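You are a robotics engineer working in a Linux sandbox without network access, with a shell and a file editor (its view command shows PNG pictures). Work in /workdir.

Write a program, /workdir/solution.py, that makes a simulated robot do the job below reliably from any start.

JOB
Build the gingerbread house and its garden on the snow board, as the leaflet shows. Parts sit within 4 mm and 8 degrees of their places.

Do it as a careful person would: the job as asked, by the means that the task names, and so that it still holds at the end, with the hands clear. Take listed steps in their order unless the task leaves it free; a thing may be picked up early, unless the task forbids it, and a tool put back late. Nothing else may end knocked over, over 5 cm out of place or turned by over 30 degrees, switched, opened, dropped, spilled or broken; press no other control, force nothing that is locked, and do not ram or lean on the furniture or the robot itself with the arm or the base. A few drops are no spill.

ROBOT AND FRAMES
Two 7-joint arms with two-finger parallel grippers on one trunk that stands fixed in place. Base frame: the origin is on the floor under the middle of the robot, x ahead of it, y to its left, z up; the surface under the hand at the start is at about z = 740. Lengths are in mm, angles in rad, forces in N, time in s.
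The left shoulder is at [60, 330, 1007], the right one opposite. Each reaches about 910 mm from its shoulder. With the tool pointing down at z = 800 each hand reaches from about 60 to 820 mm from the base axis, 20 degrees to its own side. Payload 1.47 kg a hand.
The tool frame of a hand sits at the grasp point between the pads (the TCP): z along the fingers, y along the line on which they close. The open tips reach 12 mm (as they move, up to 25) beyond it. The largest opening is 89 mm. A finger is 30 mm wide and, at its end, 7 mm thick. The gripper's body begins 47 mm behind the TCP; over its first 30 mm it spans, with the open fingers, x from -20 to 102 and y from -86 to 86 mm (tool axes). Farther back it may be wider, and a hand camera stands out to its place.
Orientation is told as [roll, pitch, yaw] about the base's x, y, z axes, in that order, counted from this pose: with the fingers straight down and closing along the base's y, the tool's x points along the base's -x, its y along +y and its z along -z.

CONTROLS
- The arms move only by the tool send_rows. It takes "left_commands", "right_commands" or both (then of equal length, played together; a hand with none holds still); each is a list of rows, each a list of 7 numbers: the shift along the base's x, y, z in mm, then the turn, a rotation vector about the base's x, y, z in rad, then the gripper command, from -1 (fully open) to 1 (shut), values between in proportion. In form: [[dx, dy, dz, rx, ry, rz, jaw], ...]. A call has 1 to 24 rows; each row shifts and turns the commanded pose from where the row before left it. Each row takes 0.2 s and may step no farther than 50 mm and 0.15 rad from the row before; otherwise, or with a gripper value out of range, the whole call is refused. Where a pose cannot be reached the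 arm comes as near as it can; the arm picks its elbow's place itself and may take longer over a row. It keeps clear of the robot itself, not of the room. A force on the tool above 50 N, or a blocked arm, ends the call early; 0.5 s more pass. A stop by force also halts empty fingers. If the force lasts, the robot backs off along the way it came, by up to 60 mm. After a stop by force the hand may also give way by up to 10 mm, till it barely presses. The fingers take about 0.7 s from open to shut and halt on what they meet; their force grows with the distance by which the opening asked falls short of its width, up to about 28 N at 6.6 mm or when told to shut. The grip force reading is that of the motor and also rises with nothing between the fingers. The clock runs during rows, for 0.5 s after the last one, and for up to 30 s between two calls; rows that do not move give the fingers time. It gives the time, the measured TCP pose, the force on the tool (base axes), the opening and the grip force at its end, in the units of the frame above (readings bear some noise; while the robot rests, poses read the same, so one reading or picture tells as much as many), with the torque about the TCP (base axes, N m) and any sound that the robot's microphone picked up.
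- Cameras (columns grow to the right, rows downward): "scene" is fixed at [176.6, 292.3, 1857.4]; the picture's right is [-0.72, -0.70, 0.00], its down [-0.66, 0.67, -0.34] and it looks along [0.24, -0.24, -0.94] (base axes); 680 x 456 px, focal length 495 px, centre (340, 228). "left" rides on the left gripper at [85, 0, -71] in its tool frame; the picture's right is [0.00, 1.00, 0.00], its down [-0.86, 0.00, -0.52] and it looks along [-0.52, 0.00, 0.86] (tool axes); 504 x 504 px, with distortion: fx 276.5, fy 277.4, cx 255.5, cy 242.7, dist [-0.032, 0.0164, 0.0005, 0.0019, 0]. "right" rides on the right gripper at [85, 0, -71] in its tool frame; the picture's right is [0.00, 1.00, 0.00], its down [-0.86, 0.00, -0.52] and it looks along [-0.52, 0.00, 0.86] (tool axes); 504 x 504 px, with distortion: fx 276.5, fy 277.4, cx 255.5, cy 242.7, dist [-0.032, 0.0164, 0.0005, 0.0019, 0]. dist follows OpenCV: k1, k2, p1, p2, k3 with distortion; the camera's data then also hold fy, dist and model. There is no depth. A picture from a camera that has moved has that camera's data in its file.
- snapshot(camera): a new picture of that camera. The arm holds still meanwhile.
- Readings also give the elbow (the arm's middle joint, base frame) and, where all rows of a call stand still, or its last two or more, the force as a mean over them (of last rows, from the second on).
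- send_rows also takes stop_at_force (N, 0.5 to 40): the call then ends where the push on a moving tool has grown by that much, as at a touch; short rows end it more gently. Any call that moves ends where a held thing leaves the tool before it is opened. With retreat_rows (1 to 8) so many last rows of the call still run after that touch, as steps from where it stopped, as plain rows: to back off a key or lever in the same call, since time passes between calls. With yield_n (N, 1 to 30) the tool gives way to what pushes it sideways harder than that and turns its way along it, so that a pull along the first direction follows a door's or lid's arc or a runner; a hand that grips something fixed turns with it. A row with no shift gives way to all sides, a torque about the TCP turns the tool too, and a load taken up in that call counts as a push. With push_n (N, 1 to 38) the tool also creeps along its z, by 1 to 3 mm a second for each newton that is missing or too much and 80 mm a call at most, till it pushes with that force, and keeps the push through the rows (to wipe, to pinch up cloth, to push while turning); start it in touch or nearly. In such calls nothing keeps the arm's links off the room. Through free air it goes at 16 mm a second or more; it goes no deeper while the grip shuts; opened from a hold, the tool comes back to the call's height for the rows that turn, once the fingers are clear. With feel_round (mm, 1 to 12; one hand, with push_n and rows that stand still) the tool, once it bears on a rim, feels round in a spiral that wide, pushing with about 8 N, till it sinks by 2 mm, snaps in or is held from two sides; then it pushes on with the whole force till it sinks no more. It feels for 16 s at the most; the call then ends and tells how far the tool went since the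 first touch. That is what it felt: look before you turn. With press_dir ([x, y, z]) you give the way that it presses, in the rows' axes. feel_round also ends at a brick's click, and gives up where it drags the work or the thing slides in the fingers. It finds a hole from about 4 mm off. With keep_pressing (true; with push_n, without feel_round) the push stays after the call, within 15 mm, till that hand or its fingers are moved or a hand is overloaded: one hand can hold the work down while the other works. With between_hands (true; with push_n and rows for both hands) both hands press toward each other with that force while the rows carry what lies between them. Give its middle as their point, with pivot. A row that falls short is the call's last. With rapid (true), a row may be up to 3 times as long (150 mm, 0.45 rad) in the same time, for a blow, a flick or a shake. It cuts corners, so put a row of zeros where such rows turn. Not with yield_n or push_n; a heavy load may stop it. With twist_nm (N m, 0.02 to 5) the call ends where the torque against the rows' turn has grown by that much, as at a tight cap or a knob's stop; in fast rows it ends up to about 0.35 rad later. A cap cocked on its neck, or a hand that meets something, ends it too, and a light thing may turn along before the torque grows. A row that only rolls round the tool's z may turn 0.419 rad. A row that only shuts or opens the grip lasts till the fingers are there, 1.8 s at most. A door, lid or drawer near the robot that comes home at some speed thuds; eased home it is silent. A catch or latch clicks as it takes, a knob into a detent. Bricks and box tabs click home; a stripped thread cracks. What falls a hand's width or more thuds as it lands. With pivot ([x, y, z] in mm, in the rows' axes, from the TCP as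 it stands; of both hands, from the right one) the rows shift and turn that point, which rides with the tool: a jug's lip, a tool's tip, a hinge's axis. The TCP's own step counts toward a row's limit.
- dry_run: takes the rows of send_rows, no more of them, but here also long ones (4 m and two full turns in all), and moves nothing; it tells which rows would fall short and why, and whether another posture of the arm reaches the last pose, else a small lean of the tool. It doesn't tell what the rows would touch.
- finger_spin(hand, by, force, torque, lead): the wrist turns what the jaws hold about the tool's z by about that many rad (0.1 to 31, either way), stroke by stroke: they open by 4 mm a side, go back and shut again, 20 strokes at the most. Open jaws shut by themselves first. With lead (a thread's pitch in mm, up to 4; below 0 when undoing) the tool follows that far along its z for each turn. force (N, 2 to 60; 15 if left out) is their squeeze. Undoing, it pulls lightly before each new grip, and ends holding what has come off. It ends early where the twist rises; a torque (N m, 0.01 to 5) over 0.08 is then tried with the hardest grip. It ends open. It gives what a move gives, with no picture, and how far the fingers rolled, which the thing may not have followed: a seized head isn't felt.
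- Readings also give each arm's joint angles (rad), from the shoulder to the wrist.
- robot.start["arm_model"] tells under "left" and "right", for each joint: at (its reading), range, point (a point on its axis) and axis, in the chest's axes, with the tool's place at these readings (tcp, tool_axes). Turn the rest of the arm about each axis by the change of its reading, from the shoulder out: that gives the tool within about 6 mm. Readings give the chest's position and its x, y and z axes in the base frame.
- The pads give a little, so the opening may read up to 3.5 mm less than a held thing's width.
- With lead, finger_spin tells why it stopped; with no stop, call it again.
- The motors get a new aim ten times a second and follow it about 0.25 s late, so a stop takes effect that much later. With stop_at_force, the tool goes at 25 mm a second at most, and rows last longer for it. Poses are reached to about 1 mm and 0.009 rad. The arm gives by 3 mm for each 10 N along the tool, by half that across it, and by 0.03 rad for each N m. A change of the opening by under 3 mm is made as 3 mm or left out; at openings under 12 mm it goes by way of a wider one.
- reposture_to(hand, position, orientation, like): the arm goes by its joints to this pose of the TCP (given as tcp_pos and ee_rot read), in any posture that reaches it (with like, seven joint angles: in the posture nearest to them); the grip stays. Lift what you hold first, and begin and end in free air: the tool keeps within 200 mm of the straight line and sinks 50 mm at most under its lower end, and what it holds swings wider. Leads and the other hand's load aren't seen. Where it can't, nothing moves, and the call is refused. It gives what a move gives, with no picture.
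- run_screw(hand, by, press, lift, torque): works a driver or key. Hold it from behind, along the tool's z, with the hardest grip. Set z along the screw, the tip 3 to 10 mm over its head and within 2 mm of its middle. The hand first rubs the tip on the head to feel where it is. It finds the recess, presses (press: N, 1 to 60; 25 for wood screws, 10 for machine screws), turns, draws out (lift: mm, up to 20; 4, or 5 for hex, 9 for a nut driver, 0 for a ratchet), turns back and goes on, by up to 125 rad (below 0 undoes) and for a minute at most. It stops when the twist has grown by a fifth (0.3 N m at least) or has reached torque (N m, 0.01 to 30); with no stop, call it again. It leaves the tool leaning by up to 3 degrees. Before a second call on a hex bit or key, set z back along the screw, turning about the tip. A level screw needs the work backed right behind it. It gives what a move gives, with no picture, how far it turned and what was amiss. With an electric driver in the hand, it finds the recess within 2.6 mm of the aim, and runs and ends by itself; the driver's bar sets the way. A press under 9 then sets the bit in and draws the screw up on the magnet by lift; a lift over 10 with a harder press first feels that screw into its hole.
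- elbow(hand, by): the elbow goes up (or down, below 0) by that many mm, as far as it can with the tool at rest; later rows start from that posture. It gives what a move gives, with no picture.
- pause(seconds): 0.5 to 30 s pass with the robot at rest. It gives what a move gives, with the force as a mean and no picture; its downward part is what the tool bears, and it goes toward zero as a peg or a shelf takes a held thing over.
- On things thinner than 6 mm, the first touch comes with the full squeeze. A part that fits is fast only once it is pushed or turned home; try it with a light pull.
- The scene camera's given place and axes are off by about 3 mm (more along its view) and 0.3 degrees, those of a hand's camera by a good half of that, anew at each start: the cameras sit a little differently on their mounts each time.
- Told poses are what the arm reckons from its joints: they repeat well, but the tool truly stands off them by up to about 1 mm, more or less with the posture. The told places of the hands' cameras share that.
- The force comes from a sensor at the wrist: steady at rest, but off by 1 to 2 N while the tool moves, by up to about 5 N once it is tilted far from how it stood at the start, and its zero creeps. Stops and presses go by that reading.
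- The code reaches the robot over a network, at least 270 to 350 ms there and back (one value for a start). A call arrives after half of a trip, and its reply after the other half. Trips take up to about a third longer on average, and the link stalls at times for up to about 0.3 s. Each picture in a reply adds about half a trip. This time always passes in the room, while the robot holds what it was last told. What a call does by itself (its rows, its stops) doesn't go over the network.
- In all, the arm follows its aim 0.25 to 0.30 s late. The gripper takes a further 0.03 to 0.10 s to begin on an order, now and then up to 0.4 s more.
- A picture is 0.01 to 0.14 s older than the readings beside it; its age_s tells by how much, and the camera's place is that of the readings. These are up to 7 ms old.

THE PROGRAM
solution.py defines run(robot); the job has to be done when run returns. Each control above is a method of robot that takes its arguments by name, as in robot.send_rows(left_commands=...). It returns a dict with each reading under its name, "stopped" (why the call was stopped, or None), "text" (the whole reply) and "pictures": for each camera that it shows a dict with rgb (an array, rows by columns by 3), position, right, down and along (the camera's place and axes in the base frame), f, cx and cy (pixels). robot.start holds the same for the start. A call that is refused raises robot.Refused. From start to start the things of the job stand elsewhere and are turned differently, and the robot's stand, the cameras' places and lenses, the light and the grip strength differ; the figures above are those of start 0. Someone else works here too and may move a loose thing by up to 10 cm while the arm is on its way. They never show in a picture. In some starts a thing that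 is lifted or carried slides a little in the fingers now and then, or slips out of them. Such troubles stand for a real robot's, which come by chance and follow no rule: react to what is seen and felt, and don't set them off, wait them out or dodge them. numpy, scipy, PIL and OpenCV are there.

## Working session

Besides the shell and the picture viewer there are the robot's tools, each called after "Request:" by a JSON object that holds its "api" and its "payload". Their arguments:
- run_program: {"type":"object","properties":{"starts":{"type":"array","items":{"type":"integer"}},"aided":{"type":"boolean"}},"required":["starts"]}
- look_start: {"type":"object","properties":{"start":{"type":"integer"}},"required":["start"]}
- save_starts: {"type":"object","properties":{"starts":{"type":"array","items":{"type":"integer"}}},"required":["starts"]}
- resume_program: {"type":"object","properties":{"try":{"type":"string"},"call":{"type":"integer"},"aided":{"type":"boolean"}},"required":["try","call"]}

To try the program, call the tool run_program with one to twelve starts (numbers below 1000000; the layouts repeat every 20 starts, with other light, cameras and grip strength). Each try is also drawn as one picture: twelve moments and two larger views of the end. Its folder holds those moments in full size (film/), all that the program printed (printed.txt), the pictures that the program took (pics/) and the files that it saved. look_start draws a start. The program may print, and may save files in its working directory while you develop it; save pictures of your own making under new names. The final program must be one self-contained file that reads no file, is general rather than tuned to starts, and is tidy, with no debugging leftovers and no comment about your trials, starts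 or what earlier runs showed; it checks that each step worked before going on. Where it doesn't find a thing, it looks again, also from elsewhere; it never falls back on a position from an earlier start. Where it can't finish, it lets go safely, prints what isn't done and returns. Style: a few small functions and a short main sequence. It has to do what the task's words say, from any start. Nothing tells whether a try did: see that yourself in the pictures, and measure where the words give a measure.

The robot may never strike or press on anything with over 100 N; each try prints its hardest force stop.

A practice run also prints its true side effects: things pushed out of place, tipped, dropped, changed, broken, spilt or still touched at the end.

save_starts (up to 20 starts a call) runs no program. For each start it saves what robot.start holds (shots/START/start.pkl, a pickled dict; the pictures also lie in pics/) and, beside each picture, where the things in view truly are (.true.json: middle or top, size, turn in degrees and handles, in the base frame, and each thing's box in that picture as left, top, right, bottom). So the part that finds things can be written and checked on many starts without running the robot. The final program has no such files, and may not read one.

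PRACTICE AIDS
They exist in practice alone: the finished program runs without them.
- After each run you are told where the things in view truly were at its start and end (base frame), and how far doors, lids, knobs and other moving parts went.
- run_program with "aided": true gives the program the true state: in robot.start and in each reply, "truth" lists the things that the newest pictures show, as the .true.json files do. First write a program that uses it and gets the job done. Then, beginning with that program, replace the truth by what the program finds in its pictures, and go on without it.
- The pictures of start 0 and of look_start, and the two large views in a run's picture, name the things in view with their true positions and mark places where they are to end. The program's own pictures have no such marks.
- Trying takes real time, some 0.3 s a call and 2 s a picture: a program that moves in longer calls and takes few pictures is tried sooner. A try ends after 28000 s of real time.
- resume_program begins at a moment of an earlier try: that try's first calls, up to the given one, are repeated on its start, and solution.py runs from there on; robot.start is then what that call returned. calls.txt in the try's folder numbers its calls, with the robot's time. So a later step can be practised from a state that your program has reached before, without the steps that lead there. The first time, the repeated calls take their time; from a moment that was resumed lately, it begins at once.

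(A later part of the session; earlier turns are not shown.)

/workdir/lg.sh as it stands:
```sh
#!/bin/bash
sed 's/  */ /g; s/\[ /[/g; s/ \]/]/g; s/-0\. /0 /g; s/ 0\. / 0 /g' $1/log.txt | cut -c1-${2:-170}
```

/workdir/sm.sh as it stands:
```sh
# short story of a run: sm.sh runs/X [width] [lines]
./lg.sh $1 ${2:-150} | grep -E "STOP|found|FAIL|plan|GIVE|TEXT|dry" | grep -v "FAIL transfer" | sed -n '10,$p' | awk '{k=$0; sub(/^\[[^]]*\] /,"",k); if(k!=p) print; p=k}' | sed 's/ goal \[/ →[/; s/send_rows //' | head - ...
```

Request:
{"api": "run_program", "payload": {"starts": [160,161,162,163,164,165,166,167,168,169,170,171], "aided": true}}

```text
start 160: the program ran to its end; ended at 609 s after 272 calls; force stops 0; side effects: none; picture: runs/024_start160/film.png
truly, at the start (base frame, mm): snow board middle [415.0, 99.0, 750.0], turned -92.0 degrees; gable wall middle [566.0, 405.0, 814.0], turned -92.0 degrees; gable wall middle [604.0, 403.0, 814.0], turned -92.0 degrees; chocolate door panel middle [465.0, -135.0, 777.0], turned -90.0 degrees; lower tree piece middle [424.0, -240.0, 774.0], turned -90.0 degrees; lower tree piece middle [464.0, -240.0, 774.0], turned -90.0 degrees; biscuit fence middle [505.0, -135.0, 769.0], turned -90.0 degrees; biscuit fence middle [545.0, -136.0, 769.0], turned -90.0 degrees; side wall middle [490.0, 407.0, 777.0], turned -92.0 degrees; roof panel middle [347.0, 465.0, 751.0], turned -115.0 degrees; upper tree piece middle [504.0, -240.0, 781.0], turned -90.0 degrees; side wall middle [528.0, 406.0, 777.0], turned -92.0 degrees; roof panel middle [317.0, -147.0, 751.0], turned -86.0 degrees; upper tree piece middle [544.0, -241.0, 781.0], turned -90.0 degrees; red lollipop middle [578.0, -44.0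, 748.0], turned -138.0 degrees; yellow lollipop middle [260.0, 78.0, 748.0], turned -23.0 degrees
truly, at the end (base frame, mm): snow board middle [415.0, 99.0, 750.0], turned -92.0 degrees; gable wall middle [395.0, 100.0, 816.0], turned 88.0 degrees; gable wall middle [484.0, 97.0, 816.0], turned 88.0 degrees; chocolate door panel middle [465.0, -135.0, 777.0], turned -90.0 degrees; lower tree piece middle [424.0, -240.0, 774.0], turned -90.0 degrees; lower tree piece middle [464.0, -240.0, 774.0], turned -90.0 degrees; biscuit fence middle [505.0, -135.0, 769.0], turned -90.0 degrees; biscuit fence middle [545.0, -136.0, 769.0], turned -90.0 degrees; side wall middle [441.0, 142.0, 791.0], turned 178.0 degrees; roof panel middle [347.0, 465.0, 751.0], turned -115.0 degrees; upper tree piece middle [504.0, -240.0, 781.0], turned -90.0 degrees; side wall middle [438.0, 56.0, 791.0], turned 178.0 degrees; roof panel middle [317.0, -147.0, 751.0], turned -86.0 degrees; upper tree piece middle [544.0, -241.0, 781.0], turned -90.0 degrees; red lollipop middle [578.0, -44.0, 748.0], turned -138.0 degrees; yellow lollipop middle [260.0, 78.0, 748.0], turned -23.0 degrees
le with the side wall: test drop in row 1 of 3
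Trouble with the side wall: test drop in row 2 of 3

start 161: the program ran to its end; ended at 390 s after 169 calls; force stops 0; side effects: none; picture: runs/024_start161/film.png
truly, at the start (base frame, mm): snow board middle [426.0, -66.0, 750.0], turned -84.0 degrees; gable wall middle [579.0, 218.0, 814.0], turned -82.0 degrees; gable wall middle [617.0, 223.0, 814.0], turned -82.0 degrees; chocolate door panel middle [520.0, -290.0, 777.0], turned -90.0 degrees; lower tree piece middle [480.0, -395.0, 774.0], turned -90.0 degrees; lower tree piece middle [520.0, -395.0, 774.0], turned -90.0 degrees; biscuit fence middle [560.0, -290.0, 769.0], turned -90.0 degrees; biscuit fence middle [600.0, -290.0, 769.0], turned -90.0 degrees; side wall middle [504.0, 207.0, 777.0], turned -82.0 degrees; roof panel middle [371.0, 254.0, 751.0], turned 174.0 degrees; upper tree piece middle [560.0, -395.0, 781.0], turned -90.0 degrees; side wall middle [541.0, 212.0, 777.0], turned -82.0 degrees; roof panel middle [374.0, -452.0, 751.0], turned 106.0 degrees; upper tree piece middle [600.0, -395.0, 781.0], turned -90.0 degrees; red lollipop middle [694.0, -195.0, 748.0], turned -12.0 degrees; yellow lollipop middle [692.0, -373.0, 748.0], turned 13.0 degrees
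truly, at the end (base frame, mm): snow board middle [426.0, -66.0, 750.0], turned -84.0 degrees; gable wall middle [405.0, -68.0, 816.0], turned -84.0 degrees; gable wall middle [496.0, -59.0, 816.0], turned -84.0 degrees; chocolate door panel middle [520.0, -290.0, 777.0], turned -90.0 degrees; lower tree piece middle [480.0, -395.0, 774.0], turned -90.0 degrees; lower tree piece middle [520.0, -395.0, 774.0], turned -90.0 degrees; biscuit fence middle [560.0, -290.0, 769.0], turned -90.0 degrees; biscuit fence middle [600.0, -290.0, 769.0], turned -90.0 degrees; side wall middle [446.0, -22.0, 791.0], turned 6.0 degrees; roof panel middle [371.0, 254.0, 751.0], turned 174.0 degrees; upper tree piece middle [560.0, -395.0, 781.0], turned -90.0 degrees; side wall middle [455.0, -106.0, 791.0], turned 6.0 degrees; roof panel middle [374.0, -452.0, 751.0], turned 106.0 degrees; upper tree piece middle [600.0, -395.0, 781.0], turned -90.0 degrees; red lollipop middle [694.0, -195.0, 748.0], turned -12.0 degrees; yellow lollipop middle [692.0, -373.0, 748.0], turned 13.0 degrees
le with the side wall: test drop in row 1 of 3
Trouble with the side wall: test drop in row 2 of 3

start 162: the program ran to its end; ended at 654 s after 299 calls; force stops 0; side effects: none; picture: runs/024_start162/film.png
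truly, at the start (base frame, mm): snow board middle [407.0, 52.0, 750.0], turned -92.0 degrees; gable wall middle [503.0, 313.0, 814.0], turned -105.0 degrees; gable wall middle [540.0, 302.0, 814.0], turned -105.0 degrees; chocolate door panel middle [511.0, -200.0, 777.0], turned -99.0 degrees; lower tree piece middle [456.0, -298.0, 774.0], turned -99.0 degrees; lower tree piece middle [496.0, -304.0, 774.0], turned -99.0 degrees; biscuit fence middle [551.0, -206.0, 769.0], turned -99.0 degrees; biscuit fence middle [591.0, -212.0, 769.0], turned -99.0 degrees; side wall middle [430.0, 333.0, 777.0], turned -105.0 degrees; roof panel middle [284.0, 317.0, 751.0], turned -83.0 degrees; upper tree piece middle [535.0, -310.0, 781.0], turned -99.0 degrees; side wall middle [467.0, 323.0, 777.0], turned -105.0 degrees; roof panel middle [331.0, -214.0, 751.0], turned -101.0 degrees; upper tree piece middle [575.0, -316.0, 781.0], turned -99.0 degrees; red lollipop middle [249.0, 37.0, 748.0], turned -88.0 degrees; yellow lollipop middle [595.0, -28.0, 748.0], turned -70.0 degrees
truly, at the end (base frame, mm): snow board middle [407.0, 52.0, 750.0], turned -92.0 degrees; gable wall middle [387.0, 52.0, 816.0], turned 88.0 degrees; gable wall middle [477.0, 49.0, 816.0], turned -92.0 degrees; chocolate door panel middle [373.0, 52.0, 778.0], turned 88.0 degrees; lower tree piece middle [456.0, -298.0, 774.0], turned -99.0 degrees; lower tree piece middle [496.0, -304.0, 774.0], turned -99.0 degrees; biscuit fence middle [551.0, -206.0, 769.0], turned -99.0 degrees; biscuit fence middle [591.0, -212.0, 769.0], turned -99.0 degrees; side wall middle [433.0, 94.0, 791.0], turned 178.0 degrees; roof panel middle [284.0, 317.0, 751.0], turned -83.0 degrees; upper tree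 piece middle [535.0, -310.0, 781.0], turned -99.0 degrees; side wall middle [431.0, 8.0, 791.0], turned 178.0 degrees; roof panel middle [331.0, -214.0, 751.0], turned -101.0 degrees; upper tree piece middle [575.0, -316.0, 781.0], turned -99.0 degrees; red lollipop middle [249.0, 37.0, 748.0], turned -88.0 degrees; yellow lollipop middle [595.0, -28.0, 748.0], turned -70.0 degrees
Trouble with the side wall: test drop in row 1 of 3
Trouble with the door: test drop in row 2 of 3

start 163: the program ran to its end; ended at 1757 s after 684 calls; force stops 0; side effects: none; picture: runs/024_start163/film.png
truly, at the start (base frame, mm): snow board middle [506.0, -10.0, 750.0], turned -83.0 degrees; gable wall middle [659.0, 292.0, 814.0], turned -127.0 degrees; gable wall middle [690.0, 269.0, 814.0], turned -127.0 degrees; chocolate door panel middle [570.0, -240.0, 777.0], turned -90.0 degrees; lower tree piece middle [530.0, -345.0, 774.0], turned -90.0 degrees; lower tree piece middle [570.0, -345.0, 774.0], turned -90.0 degrees; biscuit fence middle [610.0, -240.0, 769.0], turned -90.0 degrees; biscuit fence middle [650.0, -240.0, 769.0], turned -90.0 degrees; side wall middle [599.0, 338.0, 777.0], turned -127.0 degrees; roof panel middle [434.0, 263.0, 751.0], turned -85.0 degrees; upper tree piece middle [610.0, -345.0, 781.0], turned -90.0 degrees; side wall middle [629.0, 315.0, 777.0], turned -127.0 degrees; roof panel middle [437.0, -293.0, 751.0], turned 83.0 degrees; upper tree piece middle [650.0, -345.0, 781.0], turned -90.0 degrees; red lollipop middle [334.0, -165.0, 748.0], turned -97.0 degrees; yellow lollipop middle [728.0, -259.0, 748.0], turned -22.0 degrees
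truly, at the end (base frame, mm): snow board middle [506.0, -10.0, 750.0], turned -83.0 degrees; gable wall middle [486.0, -12.0, 815.0], turned 97.0 degrees; gable wall middle [575.0, 0.0, 816.0], turned 97.0 degrees; chocolate door panel middle [473.0, -15.0, 778.0], turned -83.0 degrees; lower tree piece middle [530.0, -345.0, 774.0], turned -90.0 degrees; lower tree piece middle [570.0, -345.0, 774.0], turned -90.0 degrees; biscuit fence middle [610.0, -240.0, 769.0], turned -90.0 degrees; biscuit fence middle [650.0, -240.0, 769.0], turned -90.0 degrees; side wall middle [524.0, 36.0, 791.0], turned -173.0 degrees; roof panel middle [508.0, 151.0, 754.0], turned 173.0 degrees; upper tree piece middle [610.0, -345.0, 781.0], turned -90.0 degrees; side wall middle [535.0, -49.0, 790.0], turned -173.0 degrees; roof panel middle [535.0, -50.0, 856.0], turned 7.0 degrees; upper tree piece middle [650.0, -345.0, 781.0], turned -90.0 degrees; red lollipop middle [334.0, -165.0, 748.0], turned -97.0 degrees; yellow lollipop middle [728.0, -259.0, 748.0], turned -22.0 degrees
stick, lower tree, lower tree, upper tree, upper tree, fence, fence, red lollipop, yellow lollipop

start 164: the program ran to its end; ended at 2562 s after 985 calls; force stops 5, the hardest at 88 N; side effects: none; picture: runs/024_start164/film.png
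truly, at the start (base frame, mm): snow board middle [467.0, 92.0, 750.0], turned -84.0 degrees; gable wall middle [600.0, 401.0, 814.0], turned -107.0 degrees; gable wall middle [636.0, 390.0, 814.0], turned -107.0 degrees; chocolate door panel middle [569.0, -147.0, 777.0], turned -90.0 degrees; lower tree piece middle [529.0, -252.0, 774.0], turned -90.0 degrees; lower tree piece middle [569.0, -252.0, 774.0], turned -90.0 degrees; biscuit fence middle [609.0, -147.0, 769.0], turned -90.0 degrees; biscuit fence middle [649.0, -147.0, 769.0], turned -90.0 degrees; side wall middle [527.0, 423.0, 777.0], turned -107.0 degrees; roof panel middle [389.0, 431.0, 751.0], turned -118.0 degrees; upper tree piece middle [609.0, -252.0, 781.0], turned -90.0 degrees; side wall middle [564.0, 412.0, 777.0], turned -107.0 degrees; roof panel middle [387.0, -257.0, 751.0], turned -4.0 degrees; upper tree piece middle [649.0, -252.0, 781.0], turned -90.0 degrees; red lollipop middle [299.0, 137.0, 748.0], turned 3.0 degrees; yellow lollipop middle [312.0, -18.0, 748.0], turned -9.0 degrees
truly, at the end (base frame, mm): snow board middle [502.0, 74.0, 750.0], turned -82.0 degrees; gable wall middle [480.0, 72.0, 815.0], turned 99.0 degrees; gable wall middle [569.0, 85.0, 815.0], turned 98.0 degrees; chocolate door panel middle [469.0, 69.0, 778.0], turned -81.0 degrees; lower tree piece middle [529.0, -252.0, 774.0], turned -90.0 degrees; lower tree piece middle [569.0, -252.0, 774.0], turned -90.0 degrees; biscuit fence middle [609.0, -147.0, 769.0], turned -90.0 degrees; biscuit fence middle [649.0, -147.0, 769.0], turned -90.0 degrees; side wall middle [519.0, 121.0, 791.0], turned -171.0 degrees; roof panel middle [500.0, 234.0, 753.0], turned -175.0 degrees; upper tree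 piece middle [609.0, -252.0, 781.0], turned -90.0 degrees; side wall middle [532.0, 36.0, 791.0], turned -172.0 degrees; roof panel middle [528.0, 35.0, 856.0], turned 8.0 degrees; upper tree piece middle [649.0, -252.0, 781.0], turned -90.0 degrees; red lollipop middle [299.0, 137.0, 748.0], turned 3.0 degrees; yellow lollipop middle [312.0, -18.0, 748.0], turned -9.0 degrees
stick, lower tree, lower tree, upper tree, upper tree, fence, fence, red lollipop, yellow lollipop

start 165: the program ran to its end; ended at 2411 s after 941 calls; force stops 0; side effects: none; picture: runs/024_start165/film.png
truly, at the start (base frame, mm): snow board middle [483.0, 38.0, 750.0], turned -90.0 degrees; gable wall middle [620.0, 319.0, 814.0], turned -76.0 degrees; gable wall middle [657.0, 328.0, 814.0], turned -76.0 degrees; chocolate door panel middle [523.0, -221.0, 777.0], turned -66.0 degrees; lower tree piece middle [530.0, -333.0, 774.0], turned -66.0 degrees; lower tree piece middle [566.0, -316.0, 774.0], turned -66.0 degrees; biscuit fence middle [559.0, -204.0, 769.0], turned -66.0 degrees; biscuit fence middle [596.0, -187.0, 769.0], turned -66.0 degrees; side wall middle [546.0, 300.0, 777.0], turned -76.0 degrees; roof panel middle [334.0, 447.0, 751.0], turned -80.0 degrees; upper tree piece middle [603.0, -300.0, 781.0], turned -66.0 degrees; side wall middle [583.0, 309.0, 777.0], turned -76.0 degrees; roof panel middle [356.0, -323.0, 751.0], turned -10.0 degrees; upper tree piece middle [639.0, -283.0, 781.0], turned -66.0 degrees; red lollipop middle [337.0, -69.0, 748.0], turned -14.0 degrees; yellow lollipop middle [323.0, 197.0, 748.0], turned -41.0 degrees
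truly, at the end (base frame, mm): snow board middle [483.0, 38.0, 750.0], turned -90.0 degrees; gable wall middle [466.0, 39.0, 816.0], turned -90.0 degrees; gable wall middle [556.0, 39.0, 816.0], turned -90.0 degrees; chocolate door panel middle [450.0, 47.0, 774.0], turned 90.0 degrees; lower tree piece middle [530.0, -333.0, 774.0], turned -66.0 degrees; lower tree piece middle [566.0, -316.0, 774.0], turned -66.0 degrees; biscuit fence middle [559.0, -204.0, 769.0], turned -66.0 degrees; biscuit fence middle [596.0, -187.0, 769.0], turned -66.0 degrees; side wall middle [510.0, 82.0, 791.0], turned 0.0 degrees; roof panel middle [492.0, 200.0, 755.0], turned -168.0 degrees; upper tree piece middle [603.0, -300.0, 781.0], turned -66.0 degrees; side wall middle [510.0, -4.0, 791.0], turned 0.0 degrees; roof panel middle [513.0, -5.0, 856.0], turned 0.0 degrees; upper tree piece middle [639.0, -283.0, 781.0], turned -66.0 degrees; red lollipop middle [337.0, -69.0, 748.0], turned -14.0 degrees; yellow lollipop middle [323.0, 197.0, 748.0], turned -41.0 degrees
stick, lower tree, lower tree, upper tree, upper tree, fence, fence, red lollipop, yellow lollipop

start 166: the program ran to its end; ended at 1226 s after 571 calls; force stops 0; side effects: none; picture: runs/024_start166/film.png
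truly, at the start (base frame, mm): snow board middle [510.0, -64.0, 750.0], turned 82.0 degrees; gable wall middle [628.0, 214.0, 814.0], turned -85.0 degrees; gable wall middle [666.0, 217.0, 814.0], turned -85.0 degrees; chocolate door panel middle [564.0, -327.0, 777.0], turned -80.0 degrees; lower tree piece middle [544.0, -437.0, 774.0], turned -80.0 degrees; lower tree piece middle [583.0, -430.0, 774.0], turned -80.0 degrees; biscuit fence middle [604.0, -320.0, 769.0], turned -80.0 degrees; biscuit fence middle [643.0, -312.0, 769.0], turned -80.0 degrees; side wall middle [552.0, 208.0, 777.0], turned -85.0 degrees; roof panel middle [430.0, 187.0, 751.0], turned -166.0 degrees; upper tree piece middle [622.0, -423.0, 781.0], turned -80.0 degrees; side wall middle [590.0, 211.0, 777.0], turned -85.0 degrees; roof panel middle [406.0, -315.0, 751.0], turned -90.0 degrees; upper tree piece middle [662.0, -416.0, 781.0], turned -80.0 degrees; red lollipop middle [399.0, -455.0, 748.0], turned 44.0 degrees; yellow lollipop middle [646.0, -491.0, 755.0], turned -5.0 degrees
truly, at the end (base frame, mm): snow board middle [510.0, -64.0, 750.0], turned 82.0 degrees; gable wall middle [530.0, -66.0, 815.0], turned -97.0 degrees; gable wall middle [440.0, -54.0, 815.0], turned -98.0 degrees; lower tree piece middle [544.0, -437.0, 774.0], turned -80.0 degrees; lower tree piece middle [583.0, -430.0, 774.0], turned -80.0 degrees; biscuit fence middle [604.0, -320.0, 769.0], turned -80.0 degrees; biscuit fence middle [643.0, -312.0, 769.0], turned -80.0 degrees; side wall middle [480.0, -102.0, 790.0], turned -8.0 degrees; roof panel middle [492.0, -17.0, 856.0], turned 172.0 degrees; upper tree piece middle [622.0, -423.0, 781.0], turned -80.0 degrees; side wall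 middle [490.0, -18.0, 790.0], turned -7.0 degrees; roof panel middle [479.0, -103.0, 856.0], turned -8.0 degrees; upper tree piece middle [662.0, -416.0, 781.0], turned -80.0 degrees; red lollipop middle [399.0, -455.0, 748.0], turned 44.0 degrees; yellow lollipop middle [646.0, -491.0, 755.0], turned -5.0 degrees; candy stick middle [486.0, -60.0, 891.0], turned 82.0 degrees
stick, lower tree, lower tree, upper tree, upper tree, fence, fence, red lollipop, yellow lollipop

start 167: the program ran to its end; ended at 1809 s after 799 calls; force stops 0; side effects: none; picture: runs/024_start167/film.png
truly, at the start (base frame, mm): snow board middle [431.0, 6.0, 750.0], turned -89.0 degrees; gable wall middle [562.0, 299.0, 814.0], turned -75.0 degrees; gable wall middle [599.0, 308.0, 814.0], turned -75.0 degrees; chocolate door panel middle [430.0, -228.0, 777.0], turned -90.0 degrees; lower tree piece middle [389.0, -333.0, 774.0], turned -90.0 degrees; lower tree piece middle [429.0, -333.0, 774.0], turned -90.0 degrees; biscuit fence middle [470.0, -228.0, 769.0], turned -90.0 degrees; biscuit fence middle [510.0, -228.0, 769.0], turned -90.0 degrees; side wall middle [489.0, 279.0, 777.0], turned -75.0 degrees; roof panel middle [344.0, 319.0, 751.0], turned -150.0 degrees; upper tree piece middle [469.0, -333.0, 781.0], turned -90.0 degrees; side wall middle [526.0, 289.0, 777.0], turned -75.0 degrees; roof panel middle [299.0, -252.0, 751.0], turned -93.0 degrees; upper tree piece middle [509.0, -333.0, 781.0], turned -90.0 degrees; red lollipop middle [280.0, -129.0, 748.0], turned -137.0 degrees; yellow lollipop middle [573.0, -463.0, 748.0], turned 105.0 degrees
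truly, at the end (base frame, mm): snow board middle [430.0, 6.0, 750.0], turned -89.0 degrees; gable wall middle [411.0, 5.0, 815.0], turned -89.0 degrees; gable wall middle [500.0, 7.0, 815.0], turned 91.0 degrees; chocolate door panel middle [397.0, 4.0, 778.0], turned 91.0 degrees; lower tree piece middle [408.0, 118.0, 775.0], turned 91.0 degrees; lower tree piece middle [413.0, -108.0, 775.0], turned -89.0 degrees; biscuit fence middle [366.0, 89.0, 763.0], turned 106.0 degrees; biscuit fence middle [353.0, -82.0, 770.0], turned 92.0 degrees; side wall middle [456.0, 50.0, 790.0], turned 1.0 degrees; roof panel middle [453.0, 49.0, 856.0], turned -179.0 degrees; upper tree piece middle [410.0, 118.0, 795.0], turned 1.0 degrees; side wall middle [457.0, -37.0, 790.0], turned 1.0 degrees; roof panel middle [457.0, -38.0, 856.0], turned 1.0 degrees; upper tree piece middle [414.0, -109.0, 795.0], turned -179.0 degrees; red lollipop middle [352.0, 31.0, 775.0], turned -32.0 degrees; yellow lollipop middle [352.0, -23.0, 776.0], turned 50.0 degrees
fence, fence, red lollipop, yellow lollipop
Trouble with the red lollipop: test drop in row 1 of 3

start 168: the program ran to its end; ended at 2408 s after 1013 calls; force stops 0; side effects: none; picture: runs/024_start168/film.png
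truly, at the start (base frame, mm): snow board middle [449.0, 100.0, 750.0], turned 98.0 degrees; gable wall middle [562.0, 395.0, 814.0], turned -111.0 degrees; gable wall middle [598.0, 381.0, 814.0], turned -111.0 degrees; chocolate door panel middle [560.0, -162.0, 777.0], turned -82.0 degrees; lower tree piece middle [536.0, -271.0, 774.0], turned -82.0 degrees; lower tree piece middle [575.0, -266.0, 774.0], turned -82.0 degrees; biscuit fence middle [600.0, -156.0, 769.0], turned -82.0 degrees; biscuit fence middle [639.0, -150.0, 769.0], turned -82.0 degrees; side wall middle [491.0, 422.0, 777.0], turned -111.0 degrees; roof panel middle [347.0, 479.0, 751.0], turned 120.0 degrees; upper tree piece middle [615.0, -260.0, 781.0], turned -82.0 degrees; side wall middle [527.0, 408.0, 777.0], turned -111.0 degrees; roof panel middle [407.0, -177.0, 751.0], turned -98.0 degrees; upper tree piece middle [655.0, -254.0, 781.0], turned -82.0 degrees; red lollipop middle [357.0, -312.0, 748.0], turned 12.0 degrees; yellow lollipop middle [279.0, -153.0, 748.0], turned 9.0 degrees
truly, at the end (base frame, mm): snow board middle [449.0, 100.0, 750.0], turned 98.0 degrees; gable wall middle [466.0, 103.0, 816.0], turned 98.0 degrees; gable wall middle [377.0, 91.0, 816.0], turned 98.0 degrees; chocolate door panel middle [482.0, 105.0, 778.0], turned 98.0 degrees; lower tree piece middle [484.0, -10.0, 775.0], turned -82.0 degrees; lower tree piece middle [454.0, 215.0, 775.0], turned -82.0 degrees; biscuit fence middle [540.0, 26.0, 770.0], turned -82.0 degrees; biscuit fence middle [517.0, 196.0, 770.0], turned -82.0 degrees; side wall middle [429.0, 54.0, 791.0], turned -172.0 degrees; roof panel middle [411.0, 140.0, 856.0], turned -172.0 degrees; upper tree piece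 middle [485.0, -9.0, 795.0], turned 8.0 degrees; side wall middle [418.0, 139.0, 791.0], turned -172.0 degrees; roof panel middle [426.0, 54.0, 856.0], turned 8.0 degrees; upper tree piece middle [453.0, 215.0, 795.0], turned 7.0 degrees; red lollipop middle [531.0, 85.0, 776.0], turned -66.0 degrees; yellow lollipop middle [523.0, 137.0, 775.0], turned 147.0 degrees
ed in row 24 (left hand): the held thing left the tool; the commanded pose is now the measured one

start 169: the program ran to its end; ended at 2521 s after 962 calls; force stops 0; side effects: none; picture: runs/024_start169/film.png
truly, at the start (base frame, mm): snow board middle [525.0, -2.0, 750.0], turned -73.0 degrees; gable wall middle [710.0, 296.0, 814.0], turned -71.0 degrees; gable wall middle [745.0, 308.0, 814.0], turned -71.0 degrees; chocolate door panel middle [620.0, -240.0, 777.0], turned -90.0 degrees; lower tree piece middle [580.0, -345.0, 774.0], turned -90.0 degrees; lower tree piece middle [620.0, -345.0, 774.0], turned -90.0 degrees; biscuit fence middle [660.0, -240.0, 769.0], turned -90.0 degrees; biscuit fence middle [700.0, -240.0, 769.0], turned -90.0 degrees; side wall middle [638.0, 271.0, 777.0], turned -71.0 degrees; roof panel middle [477.0, 329.0, 751.0], turned 162.0 degrees; upper tree piece middle [660.0, -345.0, 781.0], turned -90.0 degrees; side wall middle [674.0, 283.0, 777.0], turned -71.0 degrees; roof panel middle [454.0, -305.0, 751.0], turned 142.0 degrees; upper tree piece middle [700.0, -345.0, 781.0], turned -90.0 degrees; red lollipop middle [635.0, -452.0, 748.0], turned 67.0 degrees; yellow lollipop middle [746.0, -105.0, 748.0], turned 134.0 degrees
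truly, at the end (base frame, mm): snow board middle [525.0, -3.0, 750.0], turned -73.0 degrees; gable wall middle [506.0, -9.0, 815.0], turned -73.0 degrees; gable wall middle [592.0, 17.0, 815.0], turned -73.0 degrees; chocolate door panel middle [620.0, -240.0, 777.0], turned -90.0 degrees; lower tree piece middle [472.0, 100.0, 775.0], turned 107.0 degrees; lower tree piece middle [538.0, -117.0, 775.0], turned 107.0 degrees; biscuit fence middle [423.0, 55.0, 770.0], turned 107.0 degrees; biscuit fence middle [700.0, -240.0, 769.0], turned -90.0 degrees; side wall middle [537.0, 45.0, 790.0], turned 17.0 degrees; roof panel middle [536.0, 45.0, 856.0], turned -163.0 degrees; upper tree piece middle [472.0, 100.0, 795.0], turned 16.0 degrees; side wall middle [473.0, -110.0, 810.0], turned -171.0 degrees; roof panel middle [563.0, -38.0, 856.0], turned 17.0 degrees; upper tree piece middle [537.0, -117.0, 795.0], turned 18.0 degrees; red lollipop middle [635.0, -452.0, 748.0], turned 67.0 degrees; yellow lollipop middle [746.0, -105.0, 748.0], turned 134.0 degrees
ollipop, yellow lollipop
Not built in: red lollipop, yellow lollipop
Not built in: yellow lollipop

start 170: the program ran to its end; ended at 2450 s after 1029 calls; force stops 0; side effects: none; picture: runs/024_start170/film.png
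truly, at the start (base frame, mm): snow board middle [453.0, 2.0, 750.0], turned -84.0 degrees; gable wall middle [613.0, 273.0, 814.0], turned -84.0 degrees; gable wall middle [650.0, 277.0, 814.0], turned -84.0 degrees; chocolate door panel middle [561.0, -280.0, 777.0], turned -104.0 degrees; lower tree piece middle [498.0, -372.0, 774.0], turned -104.0 degrees; lower tree piece middle [537.0, -382.0, 774.0], turned -104.0 degrees; biscuit fence middle [600.0, -289.0, 769.0], turned -104.0 degrees; biscuit fence middle [639.0, -298.0, 769.0], turned -104.0 degrees; side wall middle [537.0, 265.0, 777.0], turned -84.0 degrees; roof panel middle [420.0, 392.0, 751.0], turned 7.0 degrees; upper tree piece middle [576.0, -391.0, 781.0], turned -104.0 degrees; side wall middle [575.0, 269.0, 777.0], turned -84.0 degrees; roof panel middle [362.0, -346.0, 751.0], turned -105.0 degrees; upper tree piece middle [614.0, -401.0, 781.0], turned -104.0 degrees; red lollipop middle [287.0, -192.0, 748.0], turned -63.0 degrees; yellow lollipop middle [292.0, 46.0, 748.0], turned 171.0 degrees
truly, at the end (base frame, mm): snow board middle [453.0, 2.0, 750.0], turned -84.0 degrees; gable wall middle [433.0, -1.0, 815.0], turned -84.0 degrees; gable wall middle [523.0, 9.0, 815.0], turned -84.0 degrees; chocolate door panel middle [420.0, -3.0, 778.0], turned 96.0 degrees; lower tree piece middle [421.0, 112.0, 775.0], turned -85.0 degrees; lower tree piece middle [444.0, -113.0, 775.0], turned 96.0 degrees; biscuit fence middle [385.0, 75.0, 763.0], turned 103.0 degrees; biscuit fence middle [382.0, -92.0, 770.0], turned 96.0 degrees; side wall middle [474.0, 47.0, 790.0], turned 6.0 degrees; roof panel middle [474.0, 47.0, 856.0], turned -174.0 degrees; upper tree piece middle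 [421.0, 112.0, 795.0], turned -180.0 degrees; side wall middle [482.0, -38.0, 790.0], turned 6.0 degrees; roof panel middle [483.0, -39.0, 856.0], turned 6.0 degrees; upper tree piece middle [445.0, -112.0, 795.0], turned -174.0 degrees; red lollipop middle [372.0, -368.0, 748.0], turned -48.0 degrees; yellow lollipop middle [292.0, 46.0, 748.0], turned 171.0 degrees
ollipop, yellow lollipop
Not built in: red lollipop, yellow lollipop
Not built in: yellow lollipop

start 171: the program ran to its end; ended at 1598 s after 746 calls; force stops 0; side effects: none; picture: runs/024_start171/film.png
truly, at the start (base frame, mm): snow board middle [377.0, 68.0, 750.0], turned 179.0 degrees; gable wall middle [615.0, 310.0, 814.0], turned -102.0 degrees; gable wall middle [653.0, 302.0, 814.0], turned -102.0 degrees; chocolate door panel middle [456.0, -204.0, 777.0], turned -90.0 degrees; lower tree piece middle [416.0, -309.0, 774.0], turned -90.0 degrees; lower tree piece middle [456.0, -309.0, 774.0], turned -90.0 degrees; biscuit fence middle [496.0, -204.0, 769.0], turned -90.0 degrees; biscuit fence middle [536.0, -205.0, 769.0], turned -90.0 degrees; side wall middle [541.0, 326.0, 777.0], turned -102.0 degrees; roof panel middle [406.0, 300.0, 751.0], turned 77.0 degrees; upper tree piece middle [496.0, -309.0, 781.0], turned -90.0 degrees; side wall middle [578.0, 318.0, 777.0], turned -102.0 degrees; roof panel middle [322.0, -140.0, 751.0], turned -89.0 degrees; upper tree piece middle [536.0, -310.0, 781.0], turned -90.0 degrees; red lollipop middle [512.0, -89.0, 748.0], turned -41.0 degrees; yellow lollipop middle [630.0, -232.0, 748.0], turned -33.0 degrees
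truly, at the end (base frame, mm): snow board middle [377.0, 68.0, 750.0], turned 179.0 degrees; gable wall middle [377.0, 88.0, 815.0], turned 179.0 degrees; gable wall middle [376.0, -2.0, 815.0], turned 179.0 degrees; chocolate door panel middle [377.0, 101.0, 778.0], turned 179.0 degrees; lower tree piece middle [491.0, 86.0, 775.0], turned 179.0 degrees; lower tree piece middle [265.0, 90.0, 775.0], turned -1.0 degrees; biscuit fence middle [464.0, 146.0, 770.0], turned -1.0 degrees; biscuit fence middle [293.0, 150.0, 770.0], turned -1.0 degrees; side wall middle [420.0, 41.0, 790.0], turned 89.0 degrees; roof panel middle [333.0, 43.0, 856.0], turned -91.0 degrees; upper tree piece middle [492.0, 85.0, 795.0], turned -90.0 degrees; side wall middle [334.0, 44.0, 790.0], turned 89.0 degrees; roof panel middle [420.0, 41.0, 856.0], turned 89.0 degrees; upper tree piece middle [265.0, 91.0, 795.0], turned -92.0 degrees; red lollipop middle [419.0, 144.0, 782.0], turned -83.0 degrees; yellow lollipop middle [350.0, 147.0, 776.0], turned 40.0 degrees
 built in: red lollipop, yellow lollipop
Trouble with the yellow lollipop: test drop in row 1 of 3
```

```bash
cd /workdir; python3 ev.py 024 | cut -c1-330; for s in 160 161 162 163; do echo "--- $s"; ./sm.sh runs/024_start$s 170 40; done
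```

```text
024_start160 BAD 608.8 s fails 10 thuds 0 | chocola+0 [232, 91, -1] tilt 0; roof pa+44 [205, -114, -106] tilt -45; roof pa-44 [293, -114, -106] tilt -45; lower t-113 [451, 41, -1] tilt 0; lower t+113 [225, 41, -1] tilt 0; upper t-113 [449, 121, -14] tilt 0; upper t+113 [223, 121, -14] tilt 0; biscuit-85 [316, 178, -1] tilt 0; bi
024_start161 BAD 389.7 s fails 6 thuds 0 | chocola+0 [233, 103, -1] tilt 0; roof pa+44 [334, -117, -106] tilt -45; roof pa-44 [-280, -46, -106] tilt -45; lower t-113 [446, 39, -1] tilt 0; lower t+113 [220, 39, -1] tilt 0; upper t-113 [454, 119, -14] tilt 0; upper t+113 [228, 119, -14] tilt 0; biscuit-85 [322, 190, -1] tilt 0; bi
024_start162 BAD 653.5 s fails 6 thuds 0 | roof pa+44 [224, -92, -106] tilt -45; roof pa-44 [-217, -157, -106] tilt -45; lower t-113 [461, 81, -1] tilt 0; lower t+113 [235, 81, -1] tilt 0; upper t-113 [470, 161, -14] tilt 0; upper t+113 [244, 161, -14] tilt 0; biscuit-85 [338, 233, -1] tilt 0; biscuit+85 [168, 233, -1] tilt 0; r
024_start163 BAD 1756.8 s fails 17 thuds 0 | roof pa-44 [87, -1, 0] tilt 0; lower t-113 [448, 3, -1] tilt 0; lower t+113 [222, 3, -1] tilt 0; upper t-113 [458, 82, -14] tilt 0; upper t+113 [232, 82, -14] tilt 0; biscuit-85 [326, 155, -1] tilt 0; biscuit+85 [156, 155, -1] tilt 0; red lol-27 [160, -112, -28] tilt 78; yellow +27 [2
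024_start164 BAD 2560.9 s fails 22 thuds 0 | roof pa+44 [-2, -5, 0] tilt 0; roof pa-44 [86, -5, 0] tilt 0; lower t-113 [440, 1, -1] tilt 0; lower t+113 [214, 1, -1] tilt 0; upper t-113 [451, 81, -14] tilt 0; upper t+113 [225, 81, -14] tilt 0; biscuit-85 [319, 155, -1] tilt 0; biscuit+85 [149, 155, -1] tilt 0; red lol-27 [-64, -1
024_start165 BAD 2409.9 s fails 21 thuds 0 | gable w+0 [-1, 3, 1] tilt 2; gable w+0 [-1, 3, 1] tilt 2; chocola+0 [-9, 0, -4] tilt 64; roof pa+44 [-1, 5, 0] tilt 0; roof pa-44 [87, 5, 0] tilt 0; lower t-113 [467, 103, -1] tilt 0; lower t+113 [241, 103, -1] tilt 0; upper t-113 [434, 176, -14] tilt 0; upper t+113 [225, 140, -14] ti
024_start166 BAD 1225.2 s fails 10 thuds 0 | choco ?; lower t-113 [-252, -66, -1] tilt 0; lower t+113 [-465, -103, -1] tilt 0; upper t-113 [-227, -141, -14] tilt 0; upper t+113 [-453, -141, -14] tilt 0; biscuit-85 [-155, -49, -1] tilt 0; biscuit+85 [-312, -86, -1] tilt 0; red lol-27 [-376, 134, -28] tilt 78; yellow +27 [-431, -1
024_start167 BAD 1807.8 s fails 12 thuds 2 | biscuit-85 [1, 17, -7] tilt 90
024_start168 BAD 2407.3 s fails 20 thuds 1 | roof pa+44 [1, 7, 0] tilt 0; roof pa-44 [2, 4, 0] tilt 0; red lol-27 [1, -1, 0] tilt 6
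024_start169 BAD 2520.3 s fails 25 thuds 1 | side wa+43 [-85, 1, 0] tilt 0; chocola+0 [254, 55, -1] tilt 0; biscuit+85 [-170, -1, 0] tilt 0; red lol-27 [489, 52, -28] tilt 78; yellow +27 [135, 260, -28] tilt 78
024_start170 BAD 2449.3 s fails 16 thuds 0 | biscuit-85 [5, 20, -7] tilt 90; red lol-27 [387, -41, -28] tilt 78; yellow +27 [-88, -78, -28] tilt 78
024_start171 BAD 1597.1 s fails 10 thuds 0 | red lol-27 [-14, 1, 6] tilt 33
--- 160
[21.6 c14 p2] plan gable: left cost 0.27 grip 0 →[0. 68. -12. 0 0. 180.]
[94.5 c34 p4] STOP test drop in row 2 of 3
[94.5 c34 p4] FAIL test drop in row 2 of 3 true: [1.8 1.6 34.3] yaw -0 tilt 3/3
[124.7 c51 p7] found gable None [496.7 105.9 763.7 87. 0.3 79.1] 0.62 true: [-1.3 -0.2 -0.4] yaw -0 tilt 88/87
[124.7 c51 p7] plan gable: right cost 2.25 grip 45 →[512.4 -467.6 743. 90. 0 135.]
[207.6 c77 p8] plan gable: right cost 3.35 grip 19 →[0. 68. -12. 0 0. 180.]
[235.6 c92 p9] FAIL the fingers missed it true: [-0.3 -0.4 1.] yaw -0 tilt 90/90
[271.4 c110 p12] found gable None [493. -536.8 741.5 90.1 0 135.3] 0.99 true: [-0.5 1.6 0.5] yaw -0 tilt 90/90
[271.4 c110 p12] plan gable: right cost 3.77 grip 19 →[0. 68. -12. 0 0. 180.]
[373.8 c155 p16] plan gable: left cost 0.11 grip 0 →[0. -22. -12. 0 0. 180.]
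[418.6 c175 p18] STOP test drop in row 1 of 3
[418.6 c175 p18] FAIL test drop in row 1 of 3 true: [-0.9 -0.3 35.7] yaw 1 tilt 2/3
[448.9 c193 p21] found gable snow board [395.2 100.7 748. 0 -0.1 -91.7] 0.55 true: [0.9 -1.1 0.7] yaw -0 tilt 0/0
[448.9 c193 p21] plan side wall: left cost 0.39 grip 0 →[43. 23. 0 0. 0 -90.]
[491.1 c211 p23] STOP test drop in row 1 of 3
[491.1 c211 p23] FAIL test drop in row 1 of 3 true: [1.5 1.7 33.8] yaw -0 tilt 0/1
[524.4 c229 p26] found side wall snow board [438.2 56.7 760. 0.5 0.2 -1.4] 0.40 true: [-0.2 -1.4 1.] yaw -1 tilt 0/1
[524.4 c229 p26] plan side wall: left cost 0.36 grip 0 →[-43. 23. 0 0. 0 -90.]
[565.8 c247 p28] STOP test drop in row 2 of 3
[565.8 c247 p28] FAIL test drop in row 2 of 3 true: [1.7 0 33.5] yaw -0 tilt 0/0
[598.6 c265 p31] found side wall snow board [441.3 141.9 760.1 -0.6 -0.1 -2.] 0.39 true: [-0.2 -0.2 0.9] yaw 0 tilt 0/1
--- 161
[33.9 c16 p2] plan gable: left cost 0.34 grip 9 →[0. 68. -12. 0 0. 0.]
[126.2 c47 p6] plan gable: left cost 0.18 grip 9 →[0. -22. -12. 0 0. 0.]
[158.1 c63 p8] STOP test drop in row 1 of 3
[158.1 c63 p8] FAIL test drop in row 1 of 3 true: [-2.5 -0.1 34.8] yaw 0 tilt 3/3
[195.4 c83 p11] found gable snow board [406. -68.8 747.4 -0.3 -0.3 -83.3] 0.47 true: [-0.5 -1.2 1.4] yaw -1 tilt 0/0
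[195.4 c83 p11] plan side wall: left cost 0.52 grip 9 →[43. 23. 0 0. 0 90.]
[242.4 c102 p13] STOP test drop in row 1 of 3
[242.4 c102 p13] FAIL test drop in row 1 of 3 true: [-0.5 -0.9 36.4] yaw -0 tilt 0/0
[284.4 c123 p16] found side wall snow board [455.2 -106.3 759.1 0.2 0.1 6.3] 0.49 true: [-0.4 -0.6 0.9] yaw -0 tilt 0/0
[284.4 c123 p16] plan side wall: left cost 0.47 grip 9 →[-43. 23. 0 0. 0 90.]
[335.1 c143 p18] STOP test drop in row 2 of 3
[335.1 c143 p18] FAIL test drop in row 2 of 3 true: [-1.3 -0.1 33.3] yaw -0 tilt 1/0
[378.5 c163 p21] found side wall snow board [444.9 -20.9 759. 0.7 0 6.1] 0.38 true: [0.9 -0.8 2.1] yaw -0 tilt 0/1
--- 162
[22.5 c14 p2] plan gable: left cost 0.29 grip 0 →[0. 68. -12. 0 0. 180.]
[90.8 c34 p4] STOP test drop in row 2 of 3
[90.8 c34 p4] FAIL test drop in row 2 of 3 true: [4.5 3.2 37.6] yaw -0 tilt 3/3
[124.3 c53 p7] found gable None [479.7 56.2 762.3 88.1 -0.5 85.] 0.55 true: [-1.3 1.5 -0.5] yaw 0 tilt 88/88
[124.3 c53 p7] plan gable: left cost 2.10 grip 45 →[640. 152.8 743. 90. 0 180.]
[205.2 c79 p8] plan gable: left cost 2.83 grip 18 →[0. 68. -12. 0 0. 0.]
[295.6 c124 p12] plan gable: left cost 0.14 grip 0 →[0. -22. -12. 0 0. 180.]
[362.8 c156 p16] plan side wall: left cost 0.41 grip 0 →[43. 23. 0 0. 0 -90.]
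[424.7 c186 p20] plan side wall: left cost 0.39 grip 0 →[-43. 23. 0 0. 0 -90.]
[456.1 c202 p22] STOP test drop in row 1 of 3
[456.1 c202 p22] FAIL test drop in row 1 of 3 true: [1.1 -1.3 35.] yaw 0 tilt 0/0
[485.6 c219 p25] found side wall snow board [433.2 93. 758.9 -1.1 0 -2.] 0.38 true: [-0.2 0.3 2.1] yaw 0 tilt 0/1
[485.6 c219 p25] plan door: left cost 1.16 grip 3 →[0. -35. -12. 0 0. 0.]
[535.0 c239 p27] STOP test drop in row 2 of 3
[535.0 c239 p27] FAIL test drop in row 2 of 3 true: [-4.2 1.1 33.6] yaw -0 tilt 10/10
[565.7 c257 p30] found door None [373. 57.4 761.2 90.1 0 -80.5] 0.94 true: [-1.6 1.9 0.1] yaw 0 tilt 90/90
[565.7 c257 p30] plan door: left cost 4.02 grip 6 →[0. -35. -12. 0 0. 180.]
--- 163
[23.3 c14 p2] plan gable: left cost 0.33 grip 0 →[0. 68. -12. 0 0. 180.]
[119.7 c47 p6] plan gable: left cost 0.12 grip 0 →[0. -22. -12. 0 0. 180.]
[190.6 c80 p10] plan side wall: left cost 0.36 grip 0 →[43. 23. 0 0. 0 -90.]
[251.3 c110 p14] plan side wall: left cost 0.30 grip 0 →[-43. 23. 0 0. 0 -90.]
[308.6 c139 p18] plan door: right cost 1.37 grip 0 →[0. -35. -12. 0 0. 180.]
[351.2 c158 p20] STOP test drop in row 1 of 3
[351.2 c158 p20] FAIL test drop in row 1 of 3 true: [7. -3.3 35.9] yaw 1 tilt 10/10
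[378.6 c175 p23] found door None [473.7 -11. 761.9 90. 0 -78.4] 0.59 true: [-1. 1.1 0.1] yaw 0 tilt 90/90
[378.6 c175 p23] plan door: left cost 3.75 grip 6 →[0. -35. -12. 0 0. 180.]
[462.9 c212 p27] plan roof panel: left cost 0.40 grip 0 →[-33.6 23. 88.9 45. 0 -90.]
[504.5 c232 p29] STOP test drop in row 1 of 3
[504.5 c232 p29] FAIL test drop in row 1 of 3 true: [3.2 24.2 23.6] yaw -1 tilt 45/45
[537.7 c251 p32] found roof panel None [508.4 152.4 754.3 -9.2 -2.5 -7.2] 0.06 true: [-0.2 -1.4 -11.5] yaw 0 tilt 170/10
[588.5 c269 p34] found roof panel None [434.7 -297.7 746.7 5.6 14.8 81.2] 0.14 true: [3.7 -1. -5.5] yaw 2 tilt 0/16
[622.2 c284 p36] found roof panel None [445.9 -299. 772.1 -39.5 7.9 76.6] 0.04 true: [6.7 20.8 -20.3] yaw 6 tilt 0/40
[653.4 c299 p38] found roof panel None [429.8 -288. 755.6 2.4 -3.4 52.6] 0.03 true: [0.1 -9. -15.2] yaw 30 tilt 0/4
[683.2 c314 p41] found roof panel None [509.3 152.1 753.8 -9.2 -2. -7.2] 0.05 true: [-1.1 -1.3 -10.9] yaw 0 tilt 170/9
[729.2 c331 p43] found roof panel None [422. -277.7 783.6 17.1 0.7 82.3] 0.10 true: [-12.8 -25.7 -37.3] yaw 1 tilt 0/17
[766.3 c347 p45] found roof panel None [437. -293. 781.8 17. 15.8 -97.8] 0.09 true: [8.3 -8.6 -39.3] yaw 1 tilt 0/23
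[799.1 c362 p47] found roof panel None [457.4 -299. 758.9 -2. -1.4 173.9] 0.01 true: [20.7 -3.5 -19.5] yaw 89 tilt 0/2
[829.3 c378 p50] found roof panel None [508.8 152.3 753.5 -8.6 -2.3 -7.3] 0.04 true: [-0.6 -1.5 -10.7] yaw 0 tilt 170/9
[829.3 c378 p50] GIVE UP roof panel
[829.3 c378 p50] plan roof panel: right cost 0.30 grip 2 →[33.6 23. 88.9 45. 0 90.]
[873.0 c397 p52] STOP test drop in row 2 of 3
[873.0 c397 p52] FAIL test drop in row 2 of 3 true: [-4.5 25.8 23.9] yaw -1 tilt 45/45
[910.0 c417 p55] found roof panel snow board [535. -41.2 848.8 45.2 -0.5 7.] 0.38 true: [0. -1.1 0.3] yaw 0 tilt 45/45
[910.0 c417 p55] plan candy stick: left cost 0.39 grip 4 →[0. 23. 131. 10. 0 -90.]
[963.2 c437 p57] STOP test drop in row 2 of 3
[963.2 c437 p57] FAIL test drop in row 2 of 3 true: -
[1007.9 c459 p60] found candy stick None [541.6 12.9 874.8 0 -3.8 -170.6] 0.23 true: -
[1068.0 c468 p60] FAIL no grip reaches both its place and its goal true: -
[1103.8 c487 p63] found candy stick None [456.9 -8.9 849.4 0 38.9 -142.2] 0.25 true: -
[1168.9 c498 p63] FAIL no grip reaches both its place and its goal true: -
[1201.7 c516 p66] found candy stick None [529.2 13.4 873.4 0 -1.6 -172.9] 0.31 true: -
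[1264.3 c526 p66] FAIL no grip reaches both its place and its goal true: -
[1295.6 c544 p69] found candy stick None [590.5 14.5 857. 0 -42.8 161.1] 0.18 true: -
[1354.3 c552 p69] FAIL no grip reaches both its place and its goal true: -
[1383.8 c569 p72] found candy stick None [546.9 16.3 874.4 0.5 -75.9 -174.7] 0.15 true: -
[1431.1 c586 p74] found candy stick None [934.5 -564.2 772.1 0 -24.5 156.5] 0.24 true: -
[1471.6 c606 p77] found candy stick None [1000.4 -590.6 758. 0 -10.9 148.1] 0.18 true: -
```

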